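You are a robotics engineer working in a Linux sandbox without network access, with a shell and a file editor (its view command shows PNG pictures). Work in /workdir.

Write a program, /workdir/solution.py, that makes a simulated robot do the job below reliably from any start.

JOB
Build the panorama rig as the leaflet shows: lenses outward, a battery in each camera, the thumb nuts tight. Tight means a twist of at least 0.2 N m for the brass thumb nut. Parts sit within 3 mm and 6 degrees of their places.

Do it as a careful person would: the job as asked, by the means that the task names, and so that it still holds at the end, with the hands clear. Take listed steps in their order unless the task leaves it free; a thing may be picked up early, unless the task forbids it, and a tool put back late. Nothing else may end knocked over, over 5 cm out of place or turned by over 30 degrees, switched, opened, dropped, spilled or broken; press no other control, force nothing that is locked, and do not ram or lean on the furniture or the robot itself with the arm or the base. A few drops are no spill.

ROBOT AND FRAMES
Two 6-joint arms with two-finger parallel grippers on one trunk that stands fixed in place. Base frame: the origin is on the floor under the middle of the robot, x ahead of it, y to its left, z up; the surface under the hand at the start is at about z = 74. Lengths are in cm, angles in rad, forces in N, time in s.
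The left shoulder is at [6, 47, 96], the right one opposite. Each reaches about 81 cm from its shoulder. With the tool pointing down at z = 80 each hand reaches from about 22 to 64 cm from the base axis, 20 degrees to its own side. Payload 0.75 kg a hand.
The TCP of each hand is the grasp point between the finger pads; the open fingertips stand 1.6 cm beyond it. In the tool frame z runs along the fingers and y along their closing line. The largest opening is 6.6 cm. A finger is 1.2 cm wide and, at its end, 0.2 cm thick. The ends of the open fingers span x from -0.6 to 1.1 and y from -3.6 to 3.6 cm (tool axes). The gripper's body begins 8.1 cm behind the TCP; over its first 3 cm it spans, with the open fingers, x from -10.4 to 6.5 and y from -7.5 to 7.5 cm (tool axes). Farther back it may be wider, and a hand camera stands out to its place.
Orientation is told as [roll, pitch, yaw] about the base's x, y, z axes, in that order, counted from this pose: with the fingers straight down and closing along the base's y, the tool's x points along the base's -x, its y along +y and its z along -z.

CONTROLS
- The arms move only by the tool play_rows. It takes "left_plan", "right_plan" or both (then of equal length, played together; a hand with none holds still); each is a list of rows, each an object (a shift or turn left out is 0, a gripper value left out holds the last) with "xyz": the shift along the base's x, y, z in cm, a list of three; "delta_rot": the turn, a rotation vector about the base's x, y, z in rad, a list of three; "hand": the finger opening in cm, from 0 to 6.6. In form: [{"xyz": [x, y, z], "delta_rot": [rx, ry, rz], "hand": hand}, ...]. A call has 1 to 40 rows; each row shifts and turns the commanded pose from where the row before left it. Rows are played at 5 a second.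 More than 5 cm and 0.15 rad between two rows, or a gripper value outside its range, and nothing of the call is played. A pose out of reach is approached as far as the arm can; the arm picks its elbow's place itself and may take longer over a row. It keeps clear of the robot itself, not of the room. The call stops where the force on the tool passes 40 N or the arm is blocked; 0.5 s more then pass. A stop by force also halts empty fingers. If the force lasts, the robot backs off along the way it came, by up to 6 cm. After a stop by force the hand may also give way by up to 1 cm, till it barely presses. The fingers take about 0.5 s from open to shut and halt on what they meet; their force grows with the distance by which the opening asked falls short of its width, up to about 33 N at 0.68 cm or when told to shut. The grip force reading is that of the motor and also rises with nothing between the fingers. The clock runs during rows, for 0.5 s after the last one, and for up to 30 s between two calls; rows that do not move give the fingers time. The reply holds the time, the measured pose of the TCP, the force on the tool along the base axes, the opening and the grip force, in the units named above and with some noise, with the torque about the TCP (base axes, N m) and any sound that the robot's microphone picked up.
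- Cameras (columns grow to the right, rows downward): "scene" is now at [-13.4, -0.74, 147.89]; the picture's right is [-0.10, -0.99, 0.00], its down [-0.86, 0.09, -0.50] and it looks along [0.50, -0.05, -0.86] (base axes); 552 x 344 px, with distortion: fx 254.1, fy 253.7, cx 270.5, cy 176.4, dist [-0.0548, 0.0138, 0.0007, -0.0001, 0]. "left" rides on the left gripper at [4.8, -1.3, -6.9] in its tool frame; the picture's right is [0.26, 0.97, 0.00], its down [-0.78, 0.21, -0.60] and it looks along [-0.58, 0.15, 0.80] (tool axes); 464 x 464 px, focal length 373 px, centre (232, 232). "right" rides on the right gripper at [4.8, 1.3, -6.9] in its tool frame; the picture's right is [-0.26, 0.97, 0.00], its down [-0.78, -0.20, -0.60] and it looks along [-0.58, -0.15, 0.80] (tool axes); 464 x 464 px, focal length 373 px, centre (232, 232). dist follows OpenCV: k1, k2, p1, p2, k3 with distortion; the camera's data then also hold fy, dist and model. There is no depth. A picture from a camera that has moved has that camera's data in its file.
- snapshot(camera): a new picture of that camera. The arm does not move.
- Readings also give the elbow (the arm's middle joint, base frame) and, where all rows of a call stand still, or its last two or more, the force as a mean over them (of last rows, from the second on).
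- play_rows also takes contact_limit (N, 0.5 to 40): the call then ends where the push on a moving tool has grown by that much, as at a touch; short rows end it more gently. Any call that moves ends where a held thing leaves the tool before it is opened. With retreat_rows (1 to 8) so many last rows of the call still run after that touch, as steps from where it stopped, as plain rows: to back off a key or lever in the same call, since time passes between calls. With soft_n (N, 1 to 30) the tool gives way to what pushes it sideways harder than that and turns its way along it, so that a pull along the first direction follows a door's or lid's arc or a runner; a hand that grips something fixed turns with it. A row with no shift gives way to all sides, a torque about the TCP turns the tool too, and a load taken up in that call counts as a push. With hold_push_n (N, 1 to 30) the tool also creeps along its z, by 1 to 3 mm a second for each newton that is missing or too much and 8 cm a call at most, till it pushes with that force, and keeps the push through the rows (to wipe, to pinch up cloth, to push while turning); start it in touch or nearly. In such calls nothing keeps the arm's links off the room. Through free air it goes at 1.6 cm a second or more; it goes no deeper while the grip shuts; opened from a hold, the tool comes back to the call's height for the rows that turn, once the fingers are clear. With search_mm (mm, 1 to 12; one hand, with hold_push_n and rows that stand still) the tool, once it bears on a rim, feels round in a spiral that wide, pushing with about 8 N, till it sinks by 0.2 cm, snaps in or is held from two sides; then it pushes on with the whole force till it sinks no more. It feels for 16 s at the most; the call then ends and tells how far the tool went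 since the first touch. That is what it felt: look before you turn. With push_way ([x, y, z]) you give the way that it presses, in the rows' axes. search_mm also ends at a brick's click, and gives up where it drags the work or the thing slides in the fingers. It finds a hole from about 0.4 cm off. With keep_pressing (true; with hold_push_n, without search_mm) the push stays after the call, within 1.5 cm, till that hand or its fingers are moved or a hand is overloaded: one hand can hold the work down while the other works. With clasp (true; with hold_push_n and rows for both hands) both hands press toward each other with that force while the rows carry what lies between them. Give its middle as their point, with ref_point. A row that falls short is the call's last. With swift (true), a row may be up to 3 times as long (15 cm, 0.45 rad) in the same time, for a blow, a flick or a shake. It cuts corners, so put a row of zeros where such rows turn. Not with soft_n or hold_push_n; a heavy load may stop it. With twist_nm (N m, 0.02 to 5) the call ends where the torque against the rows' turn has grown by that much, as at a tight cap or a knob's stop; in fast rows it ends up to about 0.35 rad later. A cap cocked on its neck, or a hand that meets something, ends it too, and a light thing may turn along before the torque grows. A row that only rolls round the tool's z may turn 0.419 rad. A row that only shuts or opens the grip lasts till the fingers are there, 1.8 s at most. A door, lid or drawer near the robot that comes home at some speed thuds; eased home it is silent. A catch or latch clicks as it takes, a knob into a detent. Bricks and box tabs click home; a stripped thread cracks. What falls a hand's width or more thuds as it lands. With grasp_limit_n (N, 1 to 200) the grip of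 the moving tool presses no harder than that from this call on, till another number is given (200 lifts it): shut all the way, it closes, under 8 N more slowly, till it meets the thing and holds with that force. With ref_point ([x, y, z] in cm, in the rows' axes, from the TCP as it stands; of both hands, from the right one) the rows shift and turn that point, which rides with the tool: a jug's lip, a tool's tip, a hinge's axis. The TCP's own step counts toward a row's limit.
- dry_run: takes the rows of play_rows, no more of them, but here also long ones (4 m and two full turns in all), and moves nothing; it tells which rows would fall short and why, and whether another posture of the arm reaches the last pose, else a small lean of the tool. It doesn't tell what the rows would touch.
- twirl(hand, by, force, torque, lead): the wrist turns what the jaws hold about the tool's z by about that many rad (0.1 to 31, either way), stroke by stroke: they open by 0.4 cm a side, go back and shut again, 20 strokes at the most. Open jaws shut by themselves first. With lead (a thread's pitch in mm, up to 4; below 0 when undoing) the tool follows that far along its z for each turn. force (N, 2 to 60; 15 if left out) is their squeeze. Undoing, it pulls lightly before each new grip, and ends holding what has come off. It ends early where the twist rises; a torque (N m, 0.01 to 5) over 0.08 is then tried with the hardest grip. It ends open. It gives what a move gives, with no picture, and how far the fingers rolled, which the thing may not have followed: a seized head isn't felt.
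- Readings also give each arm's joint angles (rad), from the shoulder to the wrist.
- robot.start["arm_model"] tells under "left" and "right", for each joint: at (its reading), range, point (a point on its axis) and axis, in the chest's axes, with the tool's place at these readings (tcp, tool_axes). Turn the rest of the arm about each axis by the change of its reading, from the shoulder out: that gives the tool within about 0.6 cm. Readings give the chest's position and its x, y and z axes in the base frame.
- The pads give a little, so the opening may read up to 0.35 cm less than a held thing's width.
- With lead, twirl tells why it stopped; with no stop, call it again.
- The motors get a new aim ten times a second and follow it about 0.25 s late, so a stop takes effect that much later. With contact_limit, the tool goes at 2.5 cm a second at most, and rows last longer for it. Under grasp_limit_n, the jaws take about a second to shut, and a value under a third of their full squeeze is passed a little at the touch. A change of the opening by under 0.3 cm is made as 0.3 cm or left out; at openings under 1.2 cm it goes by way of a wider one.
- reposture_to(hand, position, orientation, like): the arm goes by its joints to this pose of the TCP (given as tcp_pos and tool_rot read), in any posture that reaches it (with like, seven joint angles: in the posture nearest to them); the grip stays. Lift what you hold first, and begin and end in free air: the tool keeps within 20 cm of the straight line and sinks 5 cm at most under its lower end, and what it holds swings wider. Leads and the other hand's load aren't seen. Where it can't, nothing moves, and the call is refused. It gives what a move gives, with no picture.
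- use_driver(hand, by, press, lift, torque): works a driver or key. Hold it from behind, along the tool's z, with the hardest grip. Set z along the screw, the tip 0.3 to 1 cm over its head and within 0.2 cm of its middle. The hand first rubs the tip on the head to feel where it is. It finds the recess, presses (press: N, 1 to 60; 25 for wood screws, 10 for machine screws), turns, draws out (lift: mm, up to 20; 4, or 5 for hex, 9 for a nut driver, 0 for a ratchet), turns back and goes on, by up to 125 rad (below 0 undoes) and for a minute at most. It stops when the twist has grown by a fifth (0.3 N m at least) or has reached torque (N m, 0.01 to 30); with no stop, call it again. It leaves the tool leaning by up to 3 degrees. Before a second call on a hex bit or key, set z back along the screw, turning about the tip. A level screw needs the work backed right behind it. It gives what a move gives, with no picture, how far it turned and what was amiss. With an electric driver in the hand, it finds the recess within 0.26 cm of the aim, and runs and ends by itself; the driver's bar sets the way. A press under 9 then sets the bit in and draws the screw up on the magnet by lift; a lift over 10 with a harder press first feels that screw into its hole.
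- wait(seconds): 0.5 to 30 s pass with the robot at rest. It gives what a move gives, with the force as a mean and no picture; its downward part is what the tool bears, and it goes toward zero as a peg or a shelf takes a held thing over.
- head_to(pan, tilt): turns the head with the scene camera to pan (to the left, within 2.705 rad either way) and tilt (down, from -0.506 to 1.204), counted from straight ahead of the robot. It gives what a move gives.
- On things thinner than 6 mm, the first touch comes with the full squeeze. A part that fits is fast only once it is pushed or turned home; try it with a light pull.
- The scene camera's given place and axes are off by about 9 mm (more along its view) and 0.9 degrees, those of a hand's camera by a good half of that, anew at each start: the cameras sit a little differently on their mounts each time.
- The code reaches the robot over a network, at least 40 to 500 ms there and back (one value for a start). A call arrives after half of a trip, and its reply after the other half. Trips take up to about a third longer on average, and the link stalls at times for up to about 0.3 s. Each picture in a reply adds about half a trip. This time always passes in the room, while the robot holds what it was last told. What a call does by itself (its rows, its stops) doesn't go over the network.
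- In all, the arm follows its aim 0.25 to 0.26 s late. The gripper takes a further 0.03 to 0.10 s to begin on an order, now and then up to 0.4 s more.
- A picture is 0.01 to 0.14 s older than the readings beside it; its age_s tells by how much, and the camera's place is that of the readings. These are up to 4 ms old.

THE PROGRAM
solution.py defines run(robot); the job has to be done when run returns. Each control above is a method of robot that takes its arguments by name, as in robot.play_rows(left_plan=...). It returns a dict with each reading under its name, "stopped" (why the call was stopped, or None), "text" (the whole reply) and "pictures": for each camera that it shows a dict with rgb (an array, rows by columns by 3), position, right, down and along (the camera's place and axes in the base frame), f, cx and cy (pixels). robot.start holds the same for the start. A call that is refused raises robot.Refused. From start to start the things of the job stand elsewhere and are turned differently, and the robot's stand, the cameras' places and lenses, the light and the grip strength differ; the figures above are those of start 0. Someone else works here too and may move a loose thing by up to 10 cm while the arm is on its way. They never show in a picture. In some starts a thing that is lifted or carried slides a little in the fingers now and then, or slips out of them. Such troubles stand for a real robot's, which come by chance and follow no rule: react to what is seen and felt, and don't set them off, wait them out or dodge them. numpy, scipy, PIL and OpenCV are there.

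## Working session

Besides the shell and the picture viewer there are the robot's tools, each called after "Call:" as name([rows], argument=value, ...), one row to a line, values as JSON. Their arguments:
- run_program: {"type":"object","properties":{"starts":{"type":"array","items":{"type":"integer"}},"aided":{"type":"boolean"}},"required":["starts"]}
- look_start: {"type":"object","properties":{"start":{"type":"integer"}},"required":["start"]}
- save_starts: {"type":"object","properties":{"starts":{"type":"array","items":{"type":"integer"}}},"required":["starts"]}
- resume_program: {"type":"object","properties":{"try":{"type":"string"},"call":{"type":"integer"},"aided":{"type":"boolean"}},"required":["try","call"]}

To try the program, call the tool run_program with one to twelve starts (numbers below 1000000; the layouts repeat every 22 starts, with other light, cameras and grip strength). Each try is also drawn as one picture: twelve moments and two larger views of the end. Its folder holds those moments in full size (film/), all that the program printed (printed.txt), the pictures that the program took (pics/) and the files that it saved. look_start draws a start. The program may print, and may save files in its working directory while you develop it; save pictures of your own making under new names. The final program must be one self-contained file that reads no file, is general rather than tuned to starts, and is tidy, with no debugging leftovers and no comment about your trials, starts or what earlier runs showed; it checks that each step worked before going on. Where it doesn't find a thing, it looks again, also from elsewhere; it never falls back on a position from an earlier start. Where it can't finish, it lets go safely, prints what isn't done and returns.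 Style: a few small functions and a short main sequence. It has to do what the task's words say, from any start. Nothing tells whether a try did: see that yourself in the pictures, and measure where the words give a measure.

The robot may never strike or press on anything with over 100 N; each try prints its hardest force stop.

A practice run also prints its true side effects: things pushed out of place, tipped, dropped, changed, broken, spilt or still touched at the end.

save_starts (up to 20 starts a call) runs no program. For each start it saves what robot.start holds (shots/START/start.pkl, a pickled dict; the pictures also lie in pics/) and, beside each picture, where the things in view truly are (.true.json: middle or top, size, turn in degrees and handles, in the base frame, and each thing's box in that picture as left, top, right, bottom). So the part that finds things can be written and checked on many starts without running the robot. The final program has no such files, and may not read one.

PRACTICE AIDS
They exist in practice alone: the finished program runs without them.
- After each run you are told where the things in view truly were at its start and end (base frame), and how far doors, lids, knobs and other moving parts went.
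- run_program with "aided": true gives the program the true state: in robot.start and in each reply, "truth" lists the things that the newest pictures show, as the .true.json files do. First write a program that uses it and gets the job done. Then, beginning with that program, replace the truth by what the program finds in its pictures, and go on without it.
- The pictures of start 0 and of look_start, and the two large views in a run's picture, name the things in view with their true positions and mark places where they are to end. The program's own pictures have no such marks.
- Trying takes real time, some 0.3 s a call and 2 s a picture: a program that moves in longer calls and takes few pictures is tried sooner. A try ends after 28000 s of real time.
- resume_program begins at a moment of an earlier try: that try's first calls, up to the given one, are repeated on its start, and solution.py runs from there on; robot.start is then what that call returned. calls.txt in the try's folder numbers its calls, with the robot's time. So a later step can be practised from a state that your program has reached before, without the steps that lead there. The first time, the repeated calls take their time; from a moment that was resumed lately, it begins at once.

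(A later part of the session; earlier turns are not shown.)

Call:
run_program(starts=[25,26,27,29,33,34,35,36,37,38,39,40])

```text
start 25: the program ran to its end; ended at 2290 s after 1270 calls; force stops 0; side effects: none; picture: runs/032_start25/film.png
truly, at the start (base frame, cm): rig base middle [54.4, -0.9, 79.9], turned -87.0 degrees; rig camera middle [52.0, 31.3, 78.1], turned 96.0 degrees; teal battery middle [64.3, 24.4, 76.5], turned 118.0 degrees; rig camera middle [64.9, 16.7, 78.1], turned 176.0 degrees; teal battery middle [44.6, 17.7, 76.5], turned 176.0 degrees; rig camera middle [44.4, 38.0, 78.1], turned 102.0 degrees; teal battery middle [35.6, 11.4, 76.5], turned -26.0 degrees; rig camera middle [57.1, 32.4, 78.1], turned -95.0 degrees; teal battery middle [68.3, 30.7, 74.5], turned 109.0 degrees; rig camera middle [37.4, 3.7, 78.1], turned 67.0 degrees; teal battery middle [43.8, 12.4, 76.5], turned 96.0 degrees; rig camera middle [58.3, 24.8, 78.1], turned -29.0 degrees; teal battery middle [55.9, 37.9, 76.5], turned -166.0 degrees; blue top plate middle [56.2, -22.5, 76.2], turned -12.0 degrees; spacer tube middle [40.9, -17.7, 79.5], turned -87.0 degrees; spacer tube middle [41.2, -22.7, 79.5], turned -87.0 degrees
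truly, at the end (base frame, cm): rig base middle [50.1, -33.4, 79.9], turned -76.0 degrees; rig camera middle [44.1, -31.6, 79.1], turned -106.0 degrees; rig camera middle [48.6, -27.3, 79.1], turned -167.0 degrees; teal battery middle [51.5, -39.2, 81.5], turned 13.0 degrees; rig camera middle [51.5, -39.5, 79.1], turned 14.0 degrees; teal battery middle [55.7, -35.1, 81.5], turned 72.0 degrees; rig camera middle [45.6, -37.7, 79.1], turned -46.0 degrees; teal battery middle [54.4, -29.3, 81.5], turned 133.0 degrees; rig camera middle [54.5, -29.1, 79.1], turned 133.0 degrees; teal battery middle [45.8, -37.6, 81.5], turned -46.0 degrees; rig camera middle [56.1, -35.2, 79.1], turned 73.0 degrees; blue top plate middle [49.0, -33.6, 84.6], turned -77.0 degrees; spacer tube middle [42.5, -35.2, 79.5], turned 100.0 degrees; spacer tube middle [52.3, -25.8, 79.5], turned -19.0 degrees; brass thumb nut middle [52.3, -25.9, 84.5], turned 51.0 degrees; brass thumb nut middle [55.4, -39.1, 84.5], turned -154.0 degrees
The rig is built and its nuts are tight.

start 26: the program ran to its end; ended at 2459 s after 1223 calls; force stops 0; side effects: none; picture: runs/032_start26/film.png
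truly, at the start (base frame, cm): rig base middle [52.9, -9.4, 79.9], turned -92.0 degrees; rig camera middle [49.2, 25.5, 78.1], turned -103.0 degrees; teal battery middle [42.1, 33.2, 74.5], turned 18.0 degrees; rig camera middle [66.1, 23.7, 78.1], turned -23.0 degrees; teal battery middle [63.9, 14.3, 76.5], turned -85.0 degrees; rig camera middle [38.4, -6.5, 78.1], turned -5.0 degrees; teal battery middle [55.0, 3.0, 76.5], turned 51.0 degrees; rig camera middle [56.5, 23.3, 78.1], turned -171.0 degrees; teal battery middle [54.1, 29.2, 76.5], turned 17.0 degrees; rig camera middle [56.6, 10.8, 78.1], turned -47.0 degrees; teal battery middle [36.8, -0.7, 76.5], turned -64.0 degrees; rig camera middle [62.8, 35.3, 76.3], turned 163.0 degrees; teal battery middle [30.5, -16.4, 76.1], turned 172.0 degrees; blue top plate middle [58.9, -32.8, 76.2], turned -7.0 degrees; spacer tube middle [37.9, -25.0, 79.5], turned -92.0 degrees; spacer tube middle [37.7, -30.0, 79.5], turned -92.0 degrees
truly, at the end (base frame, cm): rig base middle [47.0, -30.1, 79.9], turned 53.0 degrees; rig camera middle [50.7, -25.2, 79.1], turned 143.0 degrees; teal battery middle [43.4, -34.8, 81.5], turned 144.0 degrees; rig camera middle [44.5, -24.4, 79.1], turned -157.0 degrees; rig camera middle [43.2, -35.1, 79.1], turned -36.0 degrees; teal battery middle [52.8, -30.8, 81.5], turned -97.0 degrees; rig camera middle [40.7, -29.4, 79.1], turned -97.0 degrees; rig camera middle [53.2, -30.9, 79.1], turned 83.0 degrees; teal battery middle [49.3, -35.6, 81.5], turned -157.0 degrees; rig camera middle [49.4, -35.9, 79.1], turned 23.0 degrees; blue top plate middle [47.1, -29.0, 84.6], turned 173.0 degrees; spacer tube middle [48.0, -22.3, 79.5], turned -26.0 degrees; spacer tube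 middle [53.2, -34.8, 79.5], turned -129.0 degrees; spacer tube middle [39.8, -33.1, 79.5], turned 113.0 degrees; brass thumb nut middle [47.9, -22.4, 84.5], turned 83.0 degrees; brass thumb nut middle [53.2, -34.8, 84.5], turned -146.0 degrees
The rig is built and its nuts are tight.

start 27: the program ran to its end; ended at 3939 s after 1789 calls; force stops 2, the hardest at 55 N; side effects: none; picture: runs/032_start27/film.png
truly, at the start (base frame, cm): rig base middle [52.0, -6.9, 79.9], turned -90.0 degrees; rig camera middle [45.4, 27.5, 78.1], turned -178.0 degrees; teal battery middle [39.0, 30.0, 76.5], turned -89.0 degrees; rig camera middle [56.9, 35.6, 77.7], turned 86.0 degrees; teal battery middle [49.3, 9.5, 76.5], turned -94.0 degrees; rig camera middle [33.9, 34.6, 77.8], turned -83.0 degrees; teal battery middle [50.2, 32.1, 76.5], turned 155.0 degrees; rig camera middle [56.7, 26.2, 78.1], turned -98.0 degrees; teal battery middle [55.3, 4.5, 76.5], turned -21.0 degrees; rig camera middle [63.5, 29.7, 78.1], turned -160.0 degrees; teal battery middle [47.2, 18.4, 76.5], turned 39.0 degrees; rig camera middle [55.7, 10.5, 78.1], turned 175.0 degrees; teal battery middle [36.3, -4.3, 76.5], turned 67.0 degrees; blue top plate middle [52.5, -29.8, 76.2], turned -70.0 degrees; spacer tube middle [37.5, -22.9, 79.5], turned -90.0 degrees; spacer tube middle [37.5, -27.9, 79.5], turned -90.0 degrees
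truly, at the end (base frame, cm): rig base middle [47.7, -28.4, 79.9], turned -74.0 degrees; rig camera middle [53.8, -29.8, 79.1], turned 76.0 degrees; rig camera middle [46.0, -22.3, 79.1], turned -164.0 degrees; teal battery middle [42.0, -26.9, 81.5], turned 76.0 degrees; rig camera middle [41.7, -26.8, 79.1], turned -104.0 degrees; rig camera middle [49.4, -34.4, 79.1], turned 15.0 degrees; teal battery middle [53.5, -29.7, 81.5], turned -104.0 degrees; rig camera middle [52.0, -23.8, 79.1], turned 136.0 degrees; rig camera middle [43.4, -32.9, 79.1], turned -44.0 degrees; teal battery middle [49.4, -34.1, 81.5], turned 14.0 degrees; blue top plate middle [48.0, -27.4, 84.6], turned 166.0 degrees; spacer tube middle [40.3, -30.5, 79.5], turned 86.0 degrees; spacer tube middle [49.6, -20.9, 79.5], turned -14.0 degrees; spacer tube middle [53.3, -33.7, 79.5], turned -132.0 degrees; brass thumb nut middle [53.3, -33.8, 84.5], turned 102.0 degrees; brass thumb nut middle [40.2, -30.5, 84.5], turned 85.0 degrees
The rig is built and its nuts are tight.

start 29: the program ran to its end; ended at 2383 s after 1277 calls; force stops 0; side effects: none; picture: runs/032_start29/film.png
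truly, at the start (base frame, cm): rig base middle [53.0, -12.0, 79.9], turned -90.0 degrees; rig camera middle [46.2, 19.4, 78.1], turned -170.0 degrees; teal battery middle [44.0, 1.8, 76.5], turned -82.0 degrees; rig camera middle [54.2, 8.9, 78.1], turned 171.0 degrees; teal battery middle [38.5, -9.6, 76.5], turned 138.0 degrees; rig camera middle [67.8, 24.4, 77.7], turned -176.0 degrees; teal battery middle [33.5, -3.5, 76.5], turned -2.0 degrees; rig camera middle [57.7, 24.3, 78.1], turned -27.0 degrees; teal battery middle [59.0, 30.0, 75.7], turned -151.0 degrees; rig camera middle [44.0, 25.4, 78.1], turned 54.0 degrees; teal battery middle [50.8, 29.6, 75.7], turned -169.0 degrees; rig camera middle [62.0, 5.3, 78.1], turned 104.0 degrees; teal battery middle [32.6, 11.7, 76.5], turned -69.0 degrees; blue top plate middle [53.5, -34.9, 76.2], turned -70.0 degrees; spacer tube middle [38.5, -28.0, 79.5], turned -90.0 degrees; spacer tube middle [38.5, -33.0, 79.5], turned -90.0 degrees
truly, at the end (base frame, cm): rig base middle [48.9, -35.1, 79.9], turned 45.0 degrees; rig camera middle [47.2, -29.0, 79.1], turned -165.0 degrees; teal battery middle [54.6, -36.6, 81.5], turned -104.0 degrees; rig camera middle [42.8, -33.4, 79.1], turned -105.0 degrees; teal battery middle [44.7, -39.2, 81.5], turned -45.0 degrees; rig camera middle [53.3, -30.7, 79.1], turned 135.0 degrees; teal battery middle [50.4, -40.8, 81.5], turned -165.0 degrees; rig camera middle [44.4, -39.5, 79.1], turned -45.0 degrees; teal battery middle [43.1, -33.5, 81.5], turned -106.0 degrees; rig camera middle [54.9, -36.7, 79.1], turned 75.0 degrees; teal battery middle [53.1, -30.8, 81.5], turned 135.0 degrees; rig camera middle [50.4, -41.1, 79.1], turned 15.0 degrees; teal battery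 middle [47.2, -29.2, 81.5], turned 15.0 degrees; blue top plate middle [49.7, -35.9, 84.6], turned 45.0 degrees; spacer tube middle [51.0, -27.6, 79.5], turned -15.0 degrees; spacer tube middle [41.4, -37.0, 79.5], turned 105.0 degrees
The rig is built and its nuts are tight.

start 33: the program ran to its end; ended at 2233 s after 1193 calls; force stops 0; side effects: none; picture: runs/032_start33/film.png
truly, at the start (base frame, cm): rig base middle [52.9, -0.2, 79.9], turned -90.0 degrees; rig camera middle [46.6, 33.8, 78.1], turned 44.0 degrees; teal battery middle [34.4, 9.7, 76.5], turned 51.0 degrees; rig camera middle [63.9, 14.9, 78.1], turned 93.0 degrees; teal battery middle [33.5, 18.1, 76.5], turned 83.0 degrees; rig camera middle [51.9, 43.7, 75.5], turned -136.0 degrees; teal battery middle [68.2, 25.4, 74.5], turned -105.0 degrees; rig camera middle [57.5, 32.9, 78.1], turned -98.0 degrees; teal battery middle [37.4, 35.1, 76.5], turned -56.0 degrees; rig camera middle [47.4, 18.3, 78.1], turned 111.0 degrees; teal battery middle [34.2, 27.4, 76.5], turned 43.0 degrees; rig camera middle [35.4, 2.3, 78.1], turned 19.0 degrees; teal battery middle [64.6, 23.6, 76.5], turned 22.0 degrees; blue top plate middle [54.8, -21.7, 76.2], turned 21.0 degrees; spacer tube middle [38.5, -16.2, 79.5], turned -90.0 degrees; spacer tube middle [38.5, -21.2, 79.5], turned -90.0 degrees
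truly, at the end (base frame, cm): rig base middle [50.5, -31.3, 79.9], turned 50.0 degrees; rig camera middle [54.5, -26.5, 79.1], turned 140.0 degrees; teal battery middle [56.4, -32.4, 81.5], turned 80.0 degrees; rig camera middle [48.4, -25.4, 79.1], turned -160.0 degrees; teal battery middle [52.6, -36.9, 81.5], turned -160.0 degrees; rig camera middle [52.8, -37.2, 79.1], turned 20.0 degrees; teal battery middle [44.7, -30.4, 81.5], turned 81.0 degrees; rig camera middle [56.7, -32.4, 79.1], turned 80.0 degrees; teal battery middle [48.5, -25.7, 81.5], turned 20.0 degrees; rig camera middle [46.5, -36.1, 79.1], turned -40.0 degrees; teal battery middle [46.7, -35.9, 81.5], turned 141.0 degrees; rig camera middle [44.3, -30.3, 79.1], turned -99.0 degrees; blue top plate middle [50.8, -30.3, 84.6], turned 170.0 degrees; spacer tube middle [51.8, -23.6, 79.5], turned -13.0 degrees; spacer tube middle [43.3, -34.0, 79.5], turned 110.0 degrees; brass thumb nut middle [51.8, -23.6, 84.5], turned 93.0 degrees
The rig is built and its nuts are tight.

start 34: the program ran to its end; ended at 2340 s after 1262 calls; force stops 0; side effects: none; picture: runs/032_start34/film.png
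truly, at the start (base frame, cm): rig base middle [53.0, -2.0, 79.9], turned -90.0 degrees; rig camera middle [49.7, 31.0, 78.1], turned -84.0 degrees; teal battery middle [64.4, 15.5, 76.5], turned -25.0 degrees; rig camera middle [51.2, 19.2, 78.1], turned 79.0 degrees; teal battery middle [33.3, 27.7, 76.5], turned -78.0 degrees; rig camera middle [50.1, 43.2, 75.5], turned 169.0 degrees; teal battery middle [59.6, 41.2, 75.6], turned -6.0 degrees; rig camera middle [57.0, 29.2, 78.1], turned 0.0 degrees; teal battery middle [38.7, -9.0, 76.5], turned -148.0 degrees; rig camera middle [57.1, 16.1, 78.1], turned -73.0 degrees; teal battery middle [30.8, -7.2, 76.1], turned 160.0 degrees; rig camera middle [41.9, 36.3, 78.1], turned 13.0 degrees; teal battery middle [39.8, 8.5, 76.5], turned 25.0 degrees; blue top plate middle [53.5, -24.9, 76.2], turned -70.0 degrees; spacer tube middle [38.5, -18.0, 79.5], turned -90.0 degrees; spacer tube middle [38.5, -23.0, 79.5], turned -90.0 degrees
truly, at the end (base frame, cm): rig base middle [49.2, -32.0, 79.9], turned 46.0 degrees; rig camera middle [55.2, -33.5, 79.1], turned 76.0 degrees; teal battery middle [45.2, -36.3, 81.5], turned 136.0 degrees; rig camera middle [44.9, -36.5, 79.1], turned -44.0 degrees; teal battery middle [55.0, -33.4, 81.5], turned -103.0 degrees; rig camera middle [50.9, -38.0, 79.1], turned 16.0 degrees; teal battery middle [43.3, -30.5, 81.5], turned -104.0 degrees; rig camera middle [43.1, -30.4, 79.1], turned -104.0 degrees; teal battery middle [50.8, -37.8, 81.5], turned -164.0 degrees; rig camera middle [47.5, -25.9, 79.1], turned -164.0 degrees; rig camera middle [53.5, -27.5, 79.1], turned 136.0 degrees; blue top plate middle [50.0, -32.7, 84.6], turned 46.0 degrees; spacer tube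 middle [51.0, -24.3, 79.5], turned -17.0 degrees; spacer tube middle [54.8, -37.4, 79.5], turned -152.0 degrees; spacer tube middle [41.7, -34.1, 79.5], turned 106.0 degrees; brass thumb nut middle [51.1, -24.4, 84.5], turned 19.0 degrees
The rig is built and its nuts are tight.

start 35: the program ran to its end; ended at 3681 s after 1760 calls; force stops 2, the hardest at 50 N; side effects: none; picture: runs/032_start35/film.png
truly, at the start (base frame, cm): rig base middle [53.6, 0.3, 79.9], turned -91.0 degrees; rig camera middle [47.8, 32.5, 78.1], turned 129.0 degrees; teal battery middle [34.3, 31.1, 76.5], turned -152.0 degrees; rig camera middle [31.6, 18.6, 77.3], turned 88.0 degrees; teal battery middle [46.0, 20.9, 76.5], turned 49.0 degrees; rig camera middle [63.1, 23.7, 78.1], turned -81.0 degrees; teal battery middle [63.7, 41.6, 76.1], turned -112.0 degrees; rig camera middle [58.0, 33.6, 78.1], turned 102.0 degrees; teal battery middle [30.4, 1.4, 74.5], turned 54.0 degrees; rig camera middle [65.2, 33.8, 78.1], turned -12.0 degrees; teal battery middle [50.0, 38.0, 76.5], turned 31.0 degrees; rig camera middle [56.3, 42.4, 77.7], turned -83.0 degrees; teal battery middle [31.2, 10.1, 74.5], turned -90.0 degrees; blue top plate middle [53.5, -22.5, 76.2], turned -71.0 degrees; spacer tube middle [38.7, -15.3, 79.5], turned -91.0 degrees; spacer tube middle [38.6, -20.3, 79.5], turned -91.0 degrees
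truly, at the end (base frame, cm): rig base middle [49.7, -31.8, 79.9], turned 45.0 degrees; rig camera middle [43.7, -30.1, 79.1], turned -105.0 degrees; rig camera middle [45.4, -36.3, 79.1], turned -45.0 degrees; rig camera middle [48.1, -25.7, 79.1], turned -165.0 degrees; teal battery middle [55.5, -33.2, 81.5], turned 75.0 degrees; rig camera middle [54.2, -27.3, 79.1], turned 135.0 degrees; teal battery middle [44.0, -30.2, 81.5], turned 75.0 degrees; rig camera middle [51.4, -37.9, 79.1], turned 15.0 degrees; teal battery middle [51.3, -37.5, 81.5], turned -165.0 degrees; rig camera middle [55.8, -33.4, 79.1], turned 75.0 degrees; teal battery middle [45.6, -36.0, 81.5], turned -45.0 degrees; blue top plate middle [50.6, -32.5, 84.6], turned 45.0 degrees; spacer tube middle [51.8, -24.2, 79.5], turned -17.0 degrees; spacer tube middle [55.3, -37.3, 79.5], turned -137.0 degrees; spacer tube middle [42.2, -33.8, 79.5], turned 104.0 degrees; brass thumb nut middle [55.3, -37.3, 84.5], turned -15.0 degrees
The rig is built and its nuts are tight.

start 36: the program ran to its end; ended at 2330 s after 1153 calls; force stops 0; side effects: none; picture: runs/032_start36/film.png
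truly, at the start (base frame, cm): rig base middle [50.1, -4.7, 79.9], turned 89.0 degrees; rig camera middle [42.4, 27.1, 78.1], turned 165.0 degrees; teal battery middle [43.7, 15.0, 76.5], turned 50.0 degrees; rig camera middle [59.8, 22.9, 78.1], turned -7.0 degrees; teal battery middle [40.8, 18.8, 76.5], turned -3.0 degrees; rig camera middle [28.9, 37.6, 75.5], turned -148.0 degrees; teal battery middle [29.2, -11.2, 76.5], turned -36.0 degrees; rig camera middle [52.7, 26.0, 78.1], turned -98.0 degrees; teal battery middle [29.1, -5.5, 76.5], turned 40.0 degrees; rig camera middle [29.8, 4.3, 78.1], turned 4.0 degrees; teal battery middle [35.3, -17.2, 76.5], turned -23.0 degrees; rig camera middle [55.2, 34.9, 77.7], turned -124.0 degrees; teal battery middle [63.5, 18.6, 74.5], turned -66.0 degrees; blue top plate middle [53.5, -27.8, 76.2], turned 88.0 degrees; spacer tube middle [33.5, -23.0, 79.5], turned -90.0 degrees; spacer tube middle [33.5, -28.0, 79.5], turned -90.0 degrees
truly, at the end (base frame, cm): rig base middle [44.8, -29.0, 79.9], turned 173.0 degrees; rig camera middle [41.0, -34.0, 79.1], turned -37.0 degrees; rig camera middle [42.3, -23.2, 79.1], turned -157.0 degrees; teal battery middle [41.2, -33.7, 81.5], turned 143.0 degrees; rig camera middle [47.2, -34.8, 79.1], turned 23.0 degrees; rig camera middle [48.6, -24.0, 79.1], turned 143.0 degrees; teal battery middle [47.2, -34.5, 81.5], turned 23.0 degrees; rig camera middle [38.6, -28.3, 79.1], turned -97.0 degrees; rig camera middle [50.9, -29.7, 79.1], turned 83.0 degrees; teal battery middle [38.9, -28.4, 81.5], turned 83.0 degrees; blue top plate middle [44.9, -27.9, 84.6], turned 173.0 degrees; spacer tube middle [45.7, -21.3, 79.5], turned -8.0 degrees; spacer tube middle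 [37.6, -32.0, 79.5], turned 114.0 degrees; brass thumb nut middle [45.7, -21.2, 84.5], turned -53.0 degrees; brass thumb nut middle [51.0, -33.6, 84.5], turned 171.0 degrees; brass thumb nut middle [37.6, -32.1, 84.5], turned -113.0 degrees
The rig is built and its nuts are tight.

start 37: the program ran to its end; ended at 2084 s after 1148 calls; force stops 0; side effects: none; picture: runs/032_start37/film.png
truly, at the start (base frame, cm): rig base middle [48.0, -7.0, 79.9], turned -90.0 degrees; rig camera middle [44.7, 26.0, 78.1], turned -84.0 degrees; teal battery middle [29.0, 27.2, 76.5], turned 83.0 degrees; rig camera middle [55.4, 17.0, 78.1], turned -103.0 degrees; teal battery middle [39.3, 35.3, 75.7], turned 14.0 degrees; rig camera middle [33.9, -14.7, 78.1], turned 43.0 degrees; teal battery middle [28.6, -8.9, 76.5], turned 176.0 degrees; rig camera middle [52.7, 26.0, 78.1], turned -98.0 degrees; teal battery middle [62.2, 5.5, 75.7], turned 145.0 degrees; rig camera middle [44.6, 35.2, 77.7], turned 98.0 degrees; teal battery middle [49.0, 19.5, 76.5], turned 29.0 degrees; rig camera middle [29.2, -2.9, 78.1], turned -90.0 degrees; teal battery middle [26.8, -18.9, 75.7], turned 87.0 degrees; blue top plate middle [54.4, -37.4, 76.2], turned -102.0 degrees; spacer tube middle [33.5, -23.0, 79.5], turned -90.0 degrees; spacer tube middle [33.5, -28.0, 79.5], turned -90.0 degrees
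truly, at the end (base frame, cm): rig base middle [45.7, -30.2, 79.9], turned 51.0 degrees; rig camera middle [39.6, -29.3, 79.1], turned -99.0 degrees; teal battery middle [39.8, -29.4, 81.5], turned 82.0 degrees; rig camera middle [43.5, -24.4, 79.1], turned -159.0 degrees; teal battery middle [42.0, -35.0, 81.5], turned 142.0 degrees; rig camera middle [41.8, -35.1, 79.1], turned -38.0 degrees; teal battery middle [51.7, -31.2, 81.5], turned 82.0 degrees; rig camera middle [49.7, -25.3, 79.1], turned 142.0 degrees; teal battery middle [47.9, -35.7, 81.5], turned 21.0 degrees; rig camera middle [48.0, -36.0, 79.1], turned 21.0 degrees; teal battery middle [43.6, -24.8, 81.5], turned 21.0 degrees; rig camera middle [52.0, -31.2, 79.1], turned 82.0 degrees; blue top plate middle [46.7, -30.9, 84.6], turned 51.0 degrees; spacer tube middle [46.9, -22.6, 79.5], turned -10.0 degrees; spacer tube middle [51.9, -35.1, 79.5], turned -129.0 degrees; spacer tube middle [38.5, -33.0, 79.5], turned 112.0 degrees
The rig is built and its nuts are tight.

start 38: the program ran to its end; ended at 3423 s after 1620 calls; force stops 1, the hardest at 52 N; side effects: none; picture: runs/032_start38/film.png
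truly, at the start (base frame, cm): rig base middle [54.8, -4.4, 79.9], turned -176.0 degrees; rig camera middle [49.1, 33.6, 78.1], turned -127.0 degrees; teal battery middle [38.9, 35.1, 76.5], turned 67.0 degrees; rig camera middle [56.6, 39.5, 77.8], turned 61.0 degrees; teal battery middle [48.7, 21.1, 76.5], turned -8.0 degrees; rig camera middle [54.2, 10.2, 78.1], turned -7.0 degrees; teal battery middle [33.2, 35.7, 76.5], turned -41.0 degrees; rig camera middle [57.7, 31.0, 78.1], turned -98.0 degrees; teal battery middle [30.7, 28.0, 75.7], turned -98.0 degrees; rig camera middle [75.3, 21.5, 77.3], turned -111.0 degrees; teal battery middle [50.6, 15.9, 76.5], turned 6.0 degrees; rig camera middle [62.2, 11.4, 78.1], turned -144.0 degrees; teal battery middle [33.7, 13.0, 76.5], turned -103.0 degrees; blue top plate middle [54.6, -25.9, 76.2], turned 88.0 degrees; spacer tube middle [38.5, -18.0, 79.5], turned -90.0 degrees; spacer tube middle [38.5, -23.0, 79.5], turned -90.0 degrees
truly, at the end (base frame, cm): rig base middle [48.0, -33.5, 79.9], turned -71.0 degrees; rig camera middle [52.1, -28.8, 79.1], turned 139.0 degrees; rig camera middle [54.2, -34.8, 79.1], turned 79.0 degrees; teal battery middle [44.1, -38.0, 81.5], turned 139.0 degrees; rig camera middle [43.9, -38.3, 79.1], turned -41.0 degrees; teal battery middle [53.9, -34.8, 81.5], turned -102.0 degrees; rig camera middle [41.9, -32.3, 79.1], turned -101.0 degrees; rig camera middle [46.0, -27.6, 79.1], turned -161.0 degrees; rig camera middle [50.0, -39.5, 79.1], turned 19.0 degrees; teal battery middle [50.0, -39.2, 81.5], turned 18.0 degrees; blue top plate middle [48.3, -32.4, 84.6], turned 168.0 degrees; spacer tube middle [49.6, -25.8, 79.5], turned -50.0 degrees; spacer tube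 middle [53.9, -38.7, 79.5], turned -134.0 degrees; spacer tube middle [40.6, -36.1, 79.5], turned 108.0 degrees; brass thumb nut middle [49.6, -25.9, 84.5], turned -175.0 degrees; brass thumb nut middle [53.9, -38.7, 84.5], turned -25.0 degrees
The rig is built and its nuts are tight.

start 39: the program ran to its end; ended at 2661 s after 1434 calls; force stops 0; side effects: none; picture: runs/032_start39/film.png
truly, at the start (base frame, cm): rig base middle [53.4, 0.2, 79.9], turned -88.0 degrees; rig camera middle [45.8, 31.3, 78.1], turned 143.0 degrees; teal battery middle [61.4, 38.5, 76.5], turned 121.0 degrees; rig camera middle [57.5, 18.6, 78.1], turned 97.0 degrees; teal battery middle [63.6, 25.3, 76.5], turned -29.0 degrees; rig camera middle [39.1, 10.8, 78.1], turned -174.0 degrees; teal battery middle [39.1, 34.7, 76.5], turned -158.0 degrees; rig camera middle [57.0, 33.3, 78.1], turned -96.0 degrees; teal battery middle [31.5, -4.7, 76.1], turned -169.0 degrees; rig camera middle [51.3, 18.9, 78.1], turned -14.0 degrees; teal battery middle [64.4, 31.2, 76.5], turned 121.0 degrees; rig camera middle [46.1, 44.0, 75.5], turned 45.0 degrees; teal battery middle [36.2, 1.8, 76.5], turned -8.0 degrees; blue top plate middle [55.9, -21.2, 76.2], turned 72.0 degrees; spacer tube middle [39.5, -16.3, 79.5], turned -88.0 degrees; spacer tube middle [39.7, -21.3, 79.5], turned -88.0 degrees
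truly, at the end (base frame, cm): rig base middle [49.2, -32.5, 79.9], turned -72.0 degrees; rig camera middle [43.1, -31.2, 79.1], turned -102.0 degrees; rig camera middle [45.0, -37.2, 79.1], turned -42.0 degrees; teal battery middle [45.1, -37.0, 81.5], turned 138.0 degrees; rig camera middle [53.4, -27.8, 79.1], turned 138.0 degrees; teal battery middle [43.4, -31.2, 81.5], turned -103.0 degrees; rig camera middle [47.2, -26.6, 79.1], turned -163.0 degrees; rig camera middle [55.3, -33.9, 79.1], turned 78.0 degrees; teal battery middle [54.9, -33.7, 81.5], turned 77.0 degrees; rig camera middle [51.1, -38.4, 79.1], turned 18.0 degrees; teal battery middle [51.1, -38.1, 81.5], turned -163.0 degrees; blue top plate middle [49.4, -31.5, 84.6], turned 168.0 degrees; spacer tube middle [50.8, -24.9, 79.5], turned -13.0 degrees; spacer tube middle [54.9, -37.8, 79.5], turned -134.0 degrees; spacer tube middle [41.7, -34.9, 79.5], turned 107.0 degrees; brass thumb nut middle [50.8, -24.9, 84.5], turned -133.0 degrees
The rig is built and its nuts are tight.

start 40: the program ran to its end; ended at 4352 s after 1869 calls; force stops 3, the hardest at 40 N; side effects: none; picture: runs/032_start40/film.png
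truly, at the start (base frame, cm): rig base middle [48.5, -5.7, 79.9], turned -89.0 degrees; rig camera middle [46.3, 29.5, 78.1], turned 43.0 degrees; teal battery middle [38.9, 13.8, 76.5], turned -74.0 degrees; rig camera middle [26.6, 2.8, 77.9], turned 28.0 degrees; teal battery middle [58.3, 20.8, 76.5], turned -160.0 degrees; rig camera middle [44.2, 11.7, 78.1], turned 114.0 degrees; teal battery middle [28.6, 13.6, 76.5], turned -82.0 degrees; rig camera middle [52.7, 27.4, 78.1], turned -97.0 degrees; teal battery middle [58.1, 15.7, 76.5], turned -113.0 degrees; rig camera middle [35.6, 5.0, 78.1], turned -176.0 degrees; teal battery middle [33.8, -8.7, 76.5], turned 173.0 degrees; rig camera middle [65.2, 29.7, 75.5], turned -110.0 degrees; teal battery middle [29.4, 29.6, 76.5], turned -178.0 degrees; blue top plate middle [49.3, -28.6, 76.2], turned -69.0 degrees; spacer tube middle [34.3, -22.0, 79.5], turned -89.0 degrees; spacer tube middle [34.3, -27.0, 79.5], turned -89.0 degrees
truly, at the end (base frame, cm): rig base middle [47.7, -27.1, 79.9], turned 53.0 degrees; rig camera middle [45.3, -21.3, 79.1], turned -157.0 degrees; rig camera middle [53.8, -27.9, 79.1], turned 82.0 degrees; rig camera middle [50.1, -32.8, 79.1], turned 23.0 degrees; teal battery middle [50.0, -32.5, 81.5], turned 22.0 degrees; rig camera middle [43.9, -32.1, 79.1], turned -38.0 degrees; rig camera middle [41.5, -26.3, 79.1], turned -97.0 degrees; teal battery middle [41.8, -26.3, 81.5], turned -97.0 degrees; blue top plate middle [48.6, -27.7, 84.6], turned 53.0 degrees; spacer tube middle [48.7, -19.4, 79.5], turned -9.0 degrees; spacer tube middle [40.4, -30.0, 79.5], turned 113.0 degrees; brass thumb nut middle [48.7, -19.3, 84.5], turned 96.0 degrees; brass thumb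 nut middle [53.9, -31.8, 84.5], turned -92.0 degrees; brass thumb nut middle [40.5, -30.1, 84.5], turned 85.0 degrees; peg holder middle [34.0, -27.1, 76.3], turned -91.0 degrees; battery holder middle [33.7, 18.0, 75.6], turned -89.0 degrees
The rig is built and its nuts are tight.
```

```bash
cd /workdir; cp -r src src_032; for s in 25 26 27 29 33 34 35 36 37 38 39 40; do echo "== $s"; grep -E 'NOT SEATED|MISSED|LOST|GAVE UP|STOP|SETBACK|UNSEATED|ADOPTED|ADRIFT|UNREACH|REFUSED|landing' runs/032_start$s/log.txt | grep -v 'it sank' | sed -E 's/the commanded pose is now the measured one//; s/stopped in row/row/; s/\(the readings are from after the stop\)//' | cut -c1-190; grep peaks runs/032_start$s/log.txt | awk '{$1="";$2="";printf "%s",$0}'; echo; done
```

```text
== 25
[417] GAVE UP battery
[417]   landing [ 49.5  -14.25  76.5 ]
[423] LOST battery [ 49.88 -13.71  76.5 ]
  [0.33]  [0.33 0.35]  [0.44]  [0.44 0.37]  [0.32]  [0.32 0.31]
== 26
  [0.49]  [0.49 0.49]  [0.4]  [0.4 0.48]  [0.57]  [0.57 0.53]
== 27
[143] STOP right row 7 (right hand): the held thing left the tool;  [] [2.2, 5.7, 0.5] [34.28  1.33 84.7 ]
[144] LOST camera [33.97  1.18 82.5 ]
[253] STOP right row 9 (right hand): the held thing left the tool;  [] [3.0, 1.7, -0.1] [ 47.34 -33.23  89.01]
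[254] LOST camera [ 46.99 -32.52  86.48]
[395] ADRIFT right [ 0.4   7.06  4.19  0.57 -2.13  0.09]
[397] STOP right row 5 (right hand): the force on the tool passed its limit at 55 N ;  [] [-6.1, -3.3, 0.0] [ 47.77 -32.95  84.91]
[397] LOST camera [ 47.38 -32.21  83.43]
[474] ADRIFT left [-0.11 -3.96  6.77 -0.17 -3.62 -2.17]
[512] MISSED camera [0.47 0.38 0.4 ] [2.3, 2.7, -4.0]
[564] ADRIFT right [-1.33  6.43  4.78 -1.19 -0.43 -0.89]
[566] STOP right row 8 (right hand): the force on the tool passed its limit at 40 N ;  [] [-0.7, -1.0, -1.6] [ 46.38 -33.66  81.85]
[588] LOST camera [ 48.61 -16.39  75.84]
[708] LOST camera [ 34.46 -13.43  77.68]
[721] LOST camera [ 49.06 -38.14  76.3 ]
[778] ADRIFT right [-0.47 -1.95  5.88  0.37 -4.11 -0.13]
[883] LOST camera [34.59  1.09 78.1 ]
[1090] MISSED battery [0.72 0.25 0.48] [4.2, -3.6, -2.4]
  [0.46]  [0.46 0.44]  [0.45]  [0.45 0.52]  [0.55]  [0.55 0.58]
== 29
[311] ADRIFT left [-1.2  -1.61  1.22  3.78 -1.08 -6.17]
[686] MISSED nut [-0.06  0.07  0.18] [2.1, -0.6, 2.3]
[690] LOST nut [ 49.58 -49.06  75.63]
  [0.16]  [0.16 0.14]  [0.16 0.14 0.11]  [0.16 0.14 0.11 0.16]  [0.6]  [0.6 0.47]  [0.47]  [0.47 0.58]  [0.43]  [0.43 0.37]
== 33
  [0.38]  [0.38 0.43]  [0.42]  [0.42 0.5 ]  [0.42]  [0.42 0.34]
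== 34
[179] STOP right row 6 (right hand): the held thing left the tool;  [] [5.3, 8.2, -0.2] [36.27 -0.12 83.3 ]
[180] LOST camera [35.97 -0.16 81.01]
[653] LOST tube [ 38.6  -18.38  79.48]
  [0.44]  [0.44 0.46]  [0.4]  [0.4 0.53]  [0.42]  [0.42 0.44]
== 35
[405] LOST camera [ 48.86 -25.63  82.98]
[543] ADRIFT right [ 0.64  6.09  3.18 -0.34 -2.41  0.82]
[545] STOP right row 7 (right hand): the force on the tool passed its limit at 48 N ;  [] [-0.2, -0.1, 4.9] [ 49.99 -24.95  84.14]
[545] LOST camera [ 50.14 -25.12  82.33]
[673] ADRIFT right [ 1.34  6.32  3.71  0.03 -0.9   0.38]
[674] STOP right row 2 (right hand): the force on the tool passed its limit at 50 N ;  [] [-2.4, -0.9, 3.0] [ 49.81 -25.46  83.72]
[675] LOST camera [ 50.14 -25.61  81.57]
[801] GAVE UP camera
[801]   landing [ 62.75 -46.25  77.31]
[809] LOST camera [ 62.9  -46.17  77.31]
  [0.32]  [0.32 0.38]  [0.42]  [0.42 0.41]  [0.45]  [0.45 0.35]
== 36
  [0.48]  [0.48 0.39]  [0.38]  [0.38 0.41]  [0.49]  [0.49 0.39]
== 37
  [0.38]  [0.38 0.47]  [0.48]  [0.48 0.5 ]  [0.38]  [0.38 0.41]
== 38
[160] STOP left row 38 (left hand): the held thing left the tool;  [] [-8.8, 9.5, -1.5] [45.04  7.88 83.28]
[161] LOST camera [44.9   7.62 81.1 ]
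[249] STOP right row 15 (right hand): the held thing left the tool;  [] [4.2, 0.2, 2.0] [ 47.88 -38.43  94.48]
[250] LOST camera [ 47.48 -37.65  90.37]
[368] ADRIFT right [-1.41  8.02  5.48 -0.97  2.16 -0.48]
[369] STOP right row 3 (right hand): the force on the tool passed its limit at 52 N ;  [] [-0.2, -0.5, -0.6] [ 47.37 -38.63  81.89]
[386] LOST camera [ 47.07 -37.87  79.19]
[463] NOT SEATED
[475]   landing [ 42.25 -11.25  76.68]
[491] ADRIFT right [-0.18  0.68 -6.02  0.81  3.43 -1.14]
[547] STOP left row 9 (left hand): the held thing left the tool;  [] [5.8, -6.7, -0.1] [53.89  3.02 84.62]
[548] LOST camera [53.91  2.98 82.04]
[596] LOST camera [ 43.13 -10.97  76.64]
[1023] LOST tube [ 39.12 -17.73  79.5 ]
  [0.42]  [0.42 0.44]  [0.45]  [0.45 0.54]  [0.43]  [0.43 0.45]
== 39
[157] STOP right row 7 (right hand): the held thing left the tool;  [] [2.9, 2.3, 0.7] [ 55.95 -12.04  84.43]
[158] LOST base [52.42 -7.66 80.94]
[460] STOP right row 4 (right hand): the held thing left the tool;  [] [-8.1, -6.6, -1.2] [42.66 -8.7  84.51]
[461] LOST camera [42.97 -8.81 82.34]
[636] LOST battery [64.05 25.16 76.46]
[828] LOST nut [ 47.21 -13.52  75.74]
  [0.43]  [0.43 0.32]  [0.41]  [0.41 0.41]  [0.39]  [0.39 0.35]
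== 40
[242] ADRIFT right [ 1.77 -0.97 -7.22  0.31 -0.08  1.7 ]
[253] LOST camera [ 54.76 -26.65  79.14]
[354] NOT SEATED
[383] ADRIFT right [-0.55  6.45  4.91 -0.69 -2.01 -0.32]
[384] STOP right row 3 (right hand): the force on the tool passed its limit at 40 N ;  [] [-3.1, -1.2, 2.8] [ 55.31 -26.57  84.11]
[385] LOST camera [ 55.39 -26.39  82.19]
[518] ADRIFT right [-0.52  7.26  4.54 -0.41 -0.8   0.81]
[519] STOP right row 3 (right hand): the force on the tool passed its limit at 40 N ;  [] [-0.9, 0.0, 2.4] [ 55.57 -26.89  83.54]
[520] LOST camera [ 55.7  -26.72  81.67]
[680] ADRIFT right [-0.46  6.96  3.82 -0.45 -0.75 -0.13]
[682] STOP right row 2 (right hand): the force on the tool passed its limit at 40 N ;  [] [1.0, -0.5, 1.4] [ 55.39 -26.96  83.53]
[683] LOST camera [ 55.53 -27.03  81.28]
[791] LOST camera [ 31.1  -14.11  76.67]
[1005] GAVE UP camera
[1005]   landing [ 31.   -14.25  78.1 ]
[1012] LOST camera [ 31.   -14.36  78.1 ]
  [0.42]  [0.42 0.41]  [0.32]  [0.32 0.32]  [0.35]  [0.35 0.34]
```

```bash
cd /workdir && L(){ awk -F'[][]' -v a=$2 -v b=$3 '$2>=a && $2<=b' runs/032_start$1/log.txt | grep -vE '=== STATE|route ' | sed -E 's/the commanded pose is now the measured one//; s/\(the readings are from after the stop\)//' | cut -c1-170; }; echo == 35; L 35 385 560; echo == 40; L 40 228 390
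```

```text
== 35
[388]   shut camera left [0.04 0.22 0.06] 3.04 (3.1, 3.1, 0.0) lean 15
[391]   hold camera 0.76 80 [-0.03  0.   -0.09] [-0.3  -0.18  0.39] 3.04
[393]   down [-0.2   0.17  0.01]
[396]   refit camera 0.77 81 [-0.02  0.   -0.05] [ 0.49  0.16 -0.11]
[396] leg camera [38.03 -1.08 78.05] right -> [ 49.03 -25.81  79.13] 1
[399]   refit camera 0.84 82 [ 0.01 -0.03  0.09] [-0.57 -0.12  0.  ]
[402]   shut camera right [-0.01 -0.07 -0.12] 3.0 (3.1, 3.1, 0.0) lean 0
[405] LOST camera [ 48.86 -25.63  82.98]
[405] search {'camera': 1, 'battery': 1} [array([ 48.86, -25.63,  82.98])]
[415]     camera [ 28.92 -18.22  75.81] 0.32 29 90
[415]     camera [ 45.81 -41.81  75.85] 0.36 16 90
[415] search {'camera': 1, 'battery': 1} [array([ 45.81, -41.81,  75.85]), array([ 28.92, -18.22,  75.81])]
[427]     camera [ 27.78 -34.22  76.2 ] 0.4 62 80
[427] search {'camera': 1, 'battery': 1} [array([ 27.78, -34.22,  76.2 ])]
[438] search {'camera': 1, 'battery': 1} []
[473] search {'camera': 1, 'battery': 1} []
[506]     battery [63.49 41.57 76.17] 0.53 392 17
[506] search {'camera': 1, 'battery': 1} [array([63.49, 41.57, 76.17])]
[516]     battery [63.54 41.57 76.31] 0.54 458 17
[516] search {'camera': 1} []
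[516] leg camera [65.08 33.97 78.24] left -> [38.25 -1.25 78.1 ] None
[518]   refit camera 0.80 76 [ 0.03 -0.   -0.02] [0.01 0.69 0.09]
[521]   shut camera left [-0.01 -0.02  0.06] 3.04 (3.1, 3.1, 0.0) lean 14
[525]   hold camera 0.77 79 [-0.01  0.   -0.04] [-0.08 -1.06  0.22] 3.04
[527]   down [-0.07 -0.07  0.06]
[530]   refit camera 0.82 81 [-0.04 -0.09 -0.03] [-0.17  0.02 -0.14]
[530] leg camera [38.14 -1.41 78.07] right -> [ 49.03 -25.81  79.13] 1
[533]   refit camera 0.85 82 [0.08 0.06 0.09] [ 0.08  0.08 -0.04]
[540]   shut camera right [ 0.11 -0.06  0.2 ] 3.04 (3.1, 3.1, 0.0) lean 0
[543] ADRIFT right [ 0.64  6.09  3.18 -0.34 -2.41  0.82]
[544]   hold camera 0.70 91 [ 0.25  0.09 -0.14] [-0.41  4.45  0.2 ] 3.04
[544]   refit base 0.74 90 [ 0.06 -0.01 -0.06] [-0.   -0.   -0.07]
[545] STOP right stopped in row 7 (right hand): the force on the tool passed its limit at 48 N ;  [] [-0.2, -0.1, 4.9] [ 49.99 -24.95  84.14]
[545] LOST camera [ 50.14 -25.12  82.33]
[545] search {'camera': 2} [array([ 50.14, -25.12,  82.33])]
[557]     camera [ 45.24 -40.4   75.56] 0.49 7 92
[557]     camera [ 41.55 -13.13  77.11] 0.77 251 90
[557] search {'camera': 1} [array([ 45.24, -40.4 ,  75.56])]
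== 40
[228]     ready mm [-0.96  0.09  3.06] rot [-0.09  0.16 -0.28] F [-1.9, -1.9, -5.6] 
[229]     peck mm [ 1.44  0.63 -1.55] rot [ 0.05 -0.08  0.19] F [-1.1, -0.2, 13.4] 
[233]   hold camera 0.78 83 [ 0.    0.01 -0.01] [-0.03 -0.2   0.03] 3.04
[233]   refit base 0.86 72 [ 0.03 -0.01 -0.  ] [-0.   -0.    0.09]
[235]     ready mm [ 0.82 -0.13  4.9 ] rot [ 0.04  0.12 -0.23] F [-14.6, -5.2, 0.7] 
[236]     peck mm [ 0.7   0.4  -1.79] rot [-0.02  0.02  0.19] F [0.4, 0.4, 10.0] 
[237]     search mm [ 0.92  2.21 -9.82] rot [ 1.17 -2.41  3.21] F [18.1, 11.0, 6.0] 
[238]     down mm [ 0.92  2.01 -9.92] rot [ 1.17 -2.41  3.21] F [15.0, 8.4, 9.4] 
[241]   seated camera 0.15 57 [ 0.03 -0.01  0.14] [ 0.02 -0.09 -1.14]
[242] ADRIFT right [ 1.77 -0.97 -7.22  0.31 -0.08  1.7 ]
[253]   seated camera 0.21 433 [-0.05 -0.19 -0.08] [-2.16 -0.24 -1.84]
[253]   refit camera 0.15 57 [ 0.03 -0.01  0.14] [ 0.02 -0.09 -1.14]
[253] LOST camera [ 54.76 -26.65  79.14]
[253] search {'camera': 1} [array([ 54.76, -26.65,  79.14])]
[265]     camera [ 42.16 -34.64  75.84] 0.57 8 90
[265]     camera [ 25.64 -12.71  77.61] 0.44 55 116
[265] search {'camera': 1} [array([ 42.16, -34.64,  75.84]), array([ 25.64, -12.71,  77.61])]
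[276]     camera [ 25.21 -24.82  76.29] 0.32 57 116
[276] search {'camera': 1} [array([ 25.21, -24.82,  76.29])]
[287] search {'camera': 1} []
[321] search {'camera': 1} []
[354] search {'camera': 1} []
[354] NOT SEATED
[354] leg camera [45.61 29.88 78.09] left -> [30.75  0.5  78.1 ] None
[358]   refit camera 0.83 107 [0.02 0.04 0.09] [-0.1   0.05  0.21]
[361]   shut camera left [ 0.02 -0.14 -0.11] 4.52 (4.6, 4.6, 0.0) lean 0
[366]   hold camera 0.63 133 [ 0.01 -0.01 -0.03] [-0.08 -0.45  0.33] 4.52
[368]   down [ 0.08 -0.13  0.06]
[371]   refit camera 0.79 103 [-0.02 -0.04  0.04] [-0.03  0.05 -0.29]
[371] leg camera [30.81  0.33 78.14] right -> [ 54.76 -26.65  79.14] 2
[375]   refit camera 0.82 85 [ 0.    0.01 -0.02] [ 0.07  0.23 -0.04]
[378]   shut camera right [-0.03 -0.02  0.02] 3.04 (3.1, 3.1, 0.0) lean 0
[382]   hold camera 0.69 88 [ 0.15  0.1  -0.27] [1.12 0.04 0.21] 3.07
[382]   refit base 0.44 75 [-0.23 -0.24  0.04] [ 0.   -0.   -0.13]
[383] ADRIFT right [-0.55  6.45  4.91 -0.69 -2.01 -0.32]
[384] STOP right stopped in row 3 (right hand): the force on the tool passed its limit at 40 N ;  [] [-3.1, -1.2, 2.8] [ 55.31 -26.57  84.11]
[384]     ready mm [ 8.15  5.78 20.17] rot [ 1.09 -2.07  0.09] F [-3.1, -1.2, 2.8] and): the force on the tool passed its limit at 40 N (the readings are from after the
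[385]     peck mm [10.01  5.79 19.6 ] rot [ 1.06 -2.47  0.03] F [-0.9, 0.6, 32.2] 
[385] LOST camera [ 55.39 -26.39  82.19]
[385] search {'camera': 2} [array([ 55.39, -26.39,  82.19])]
```

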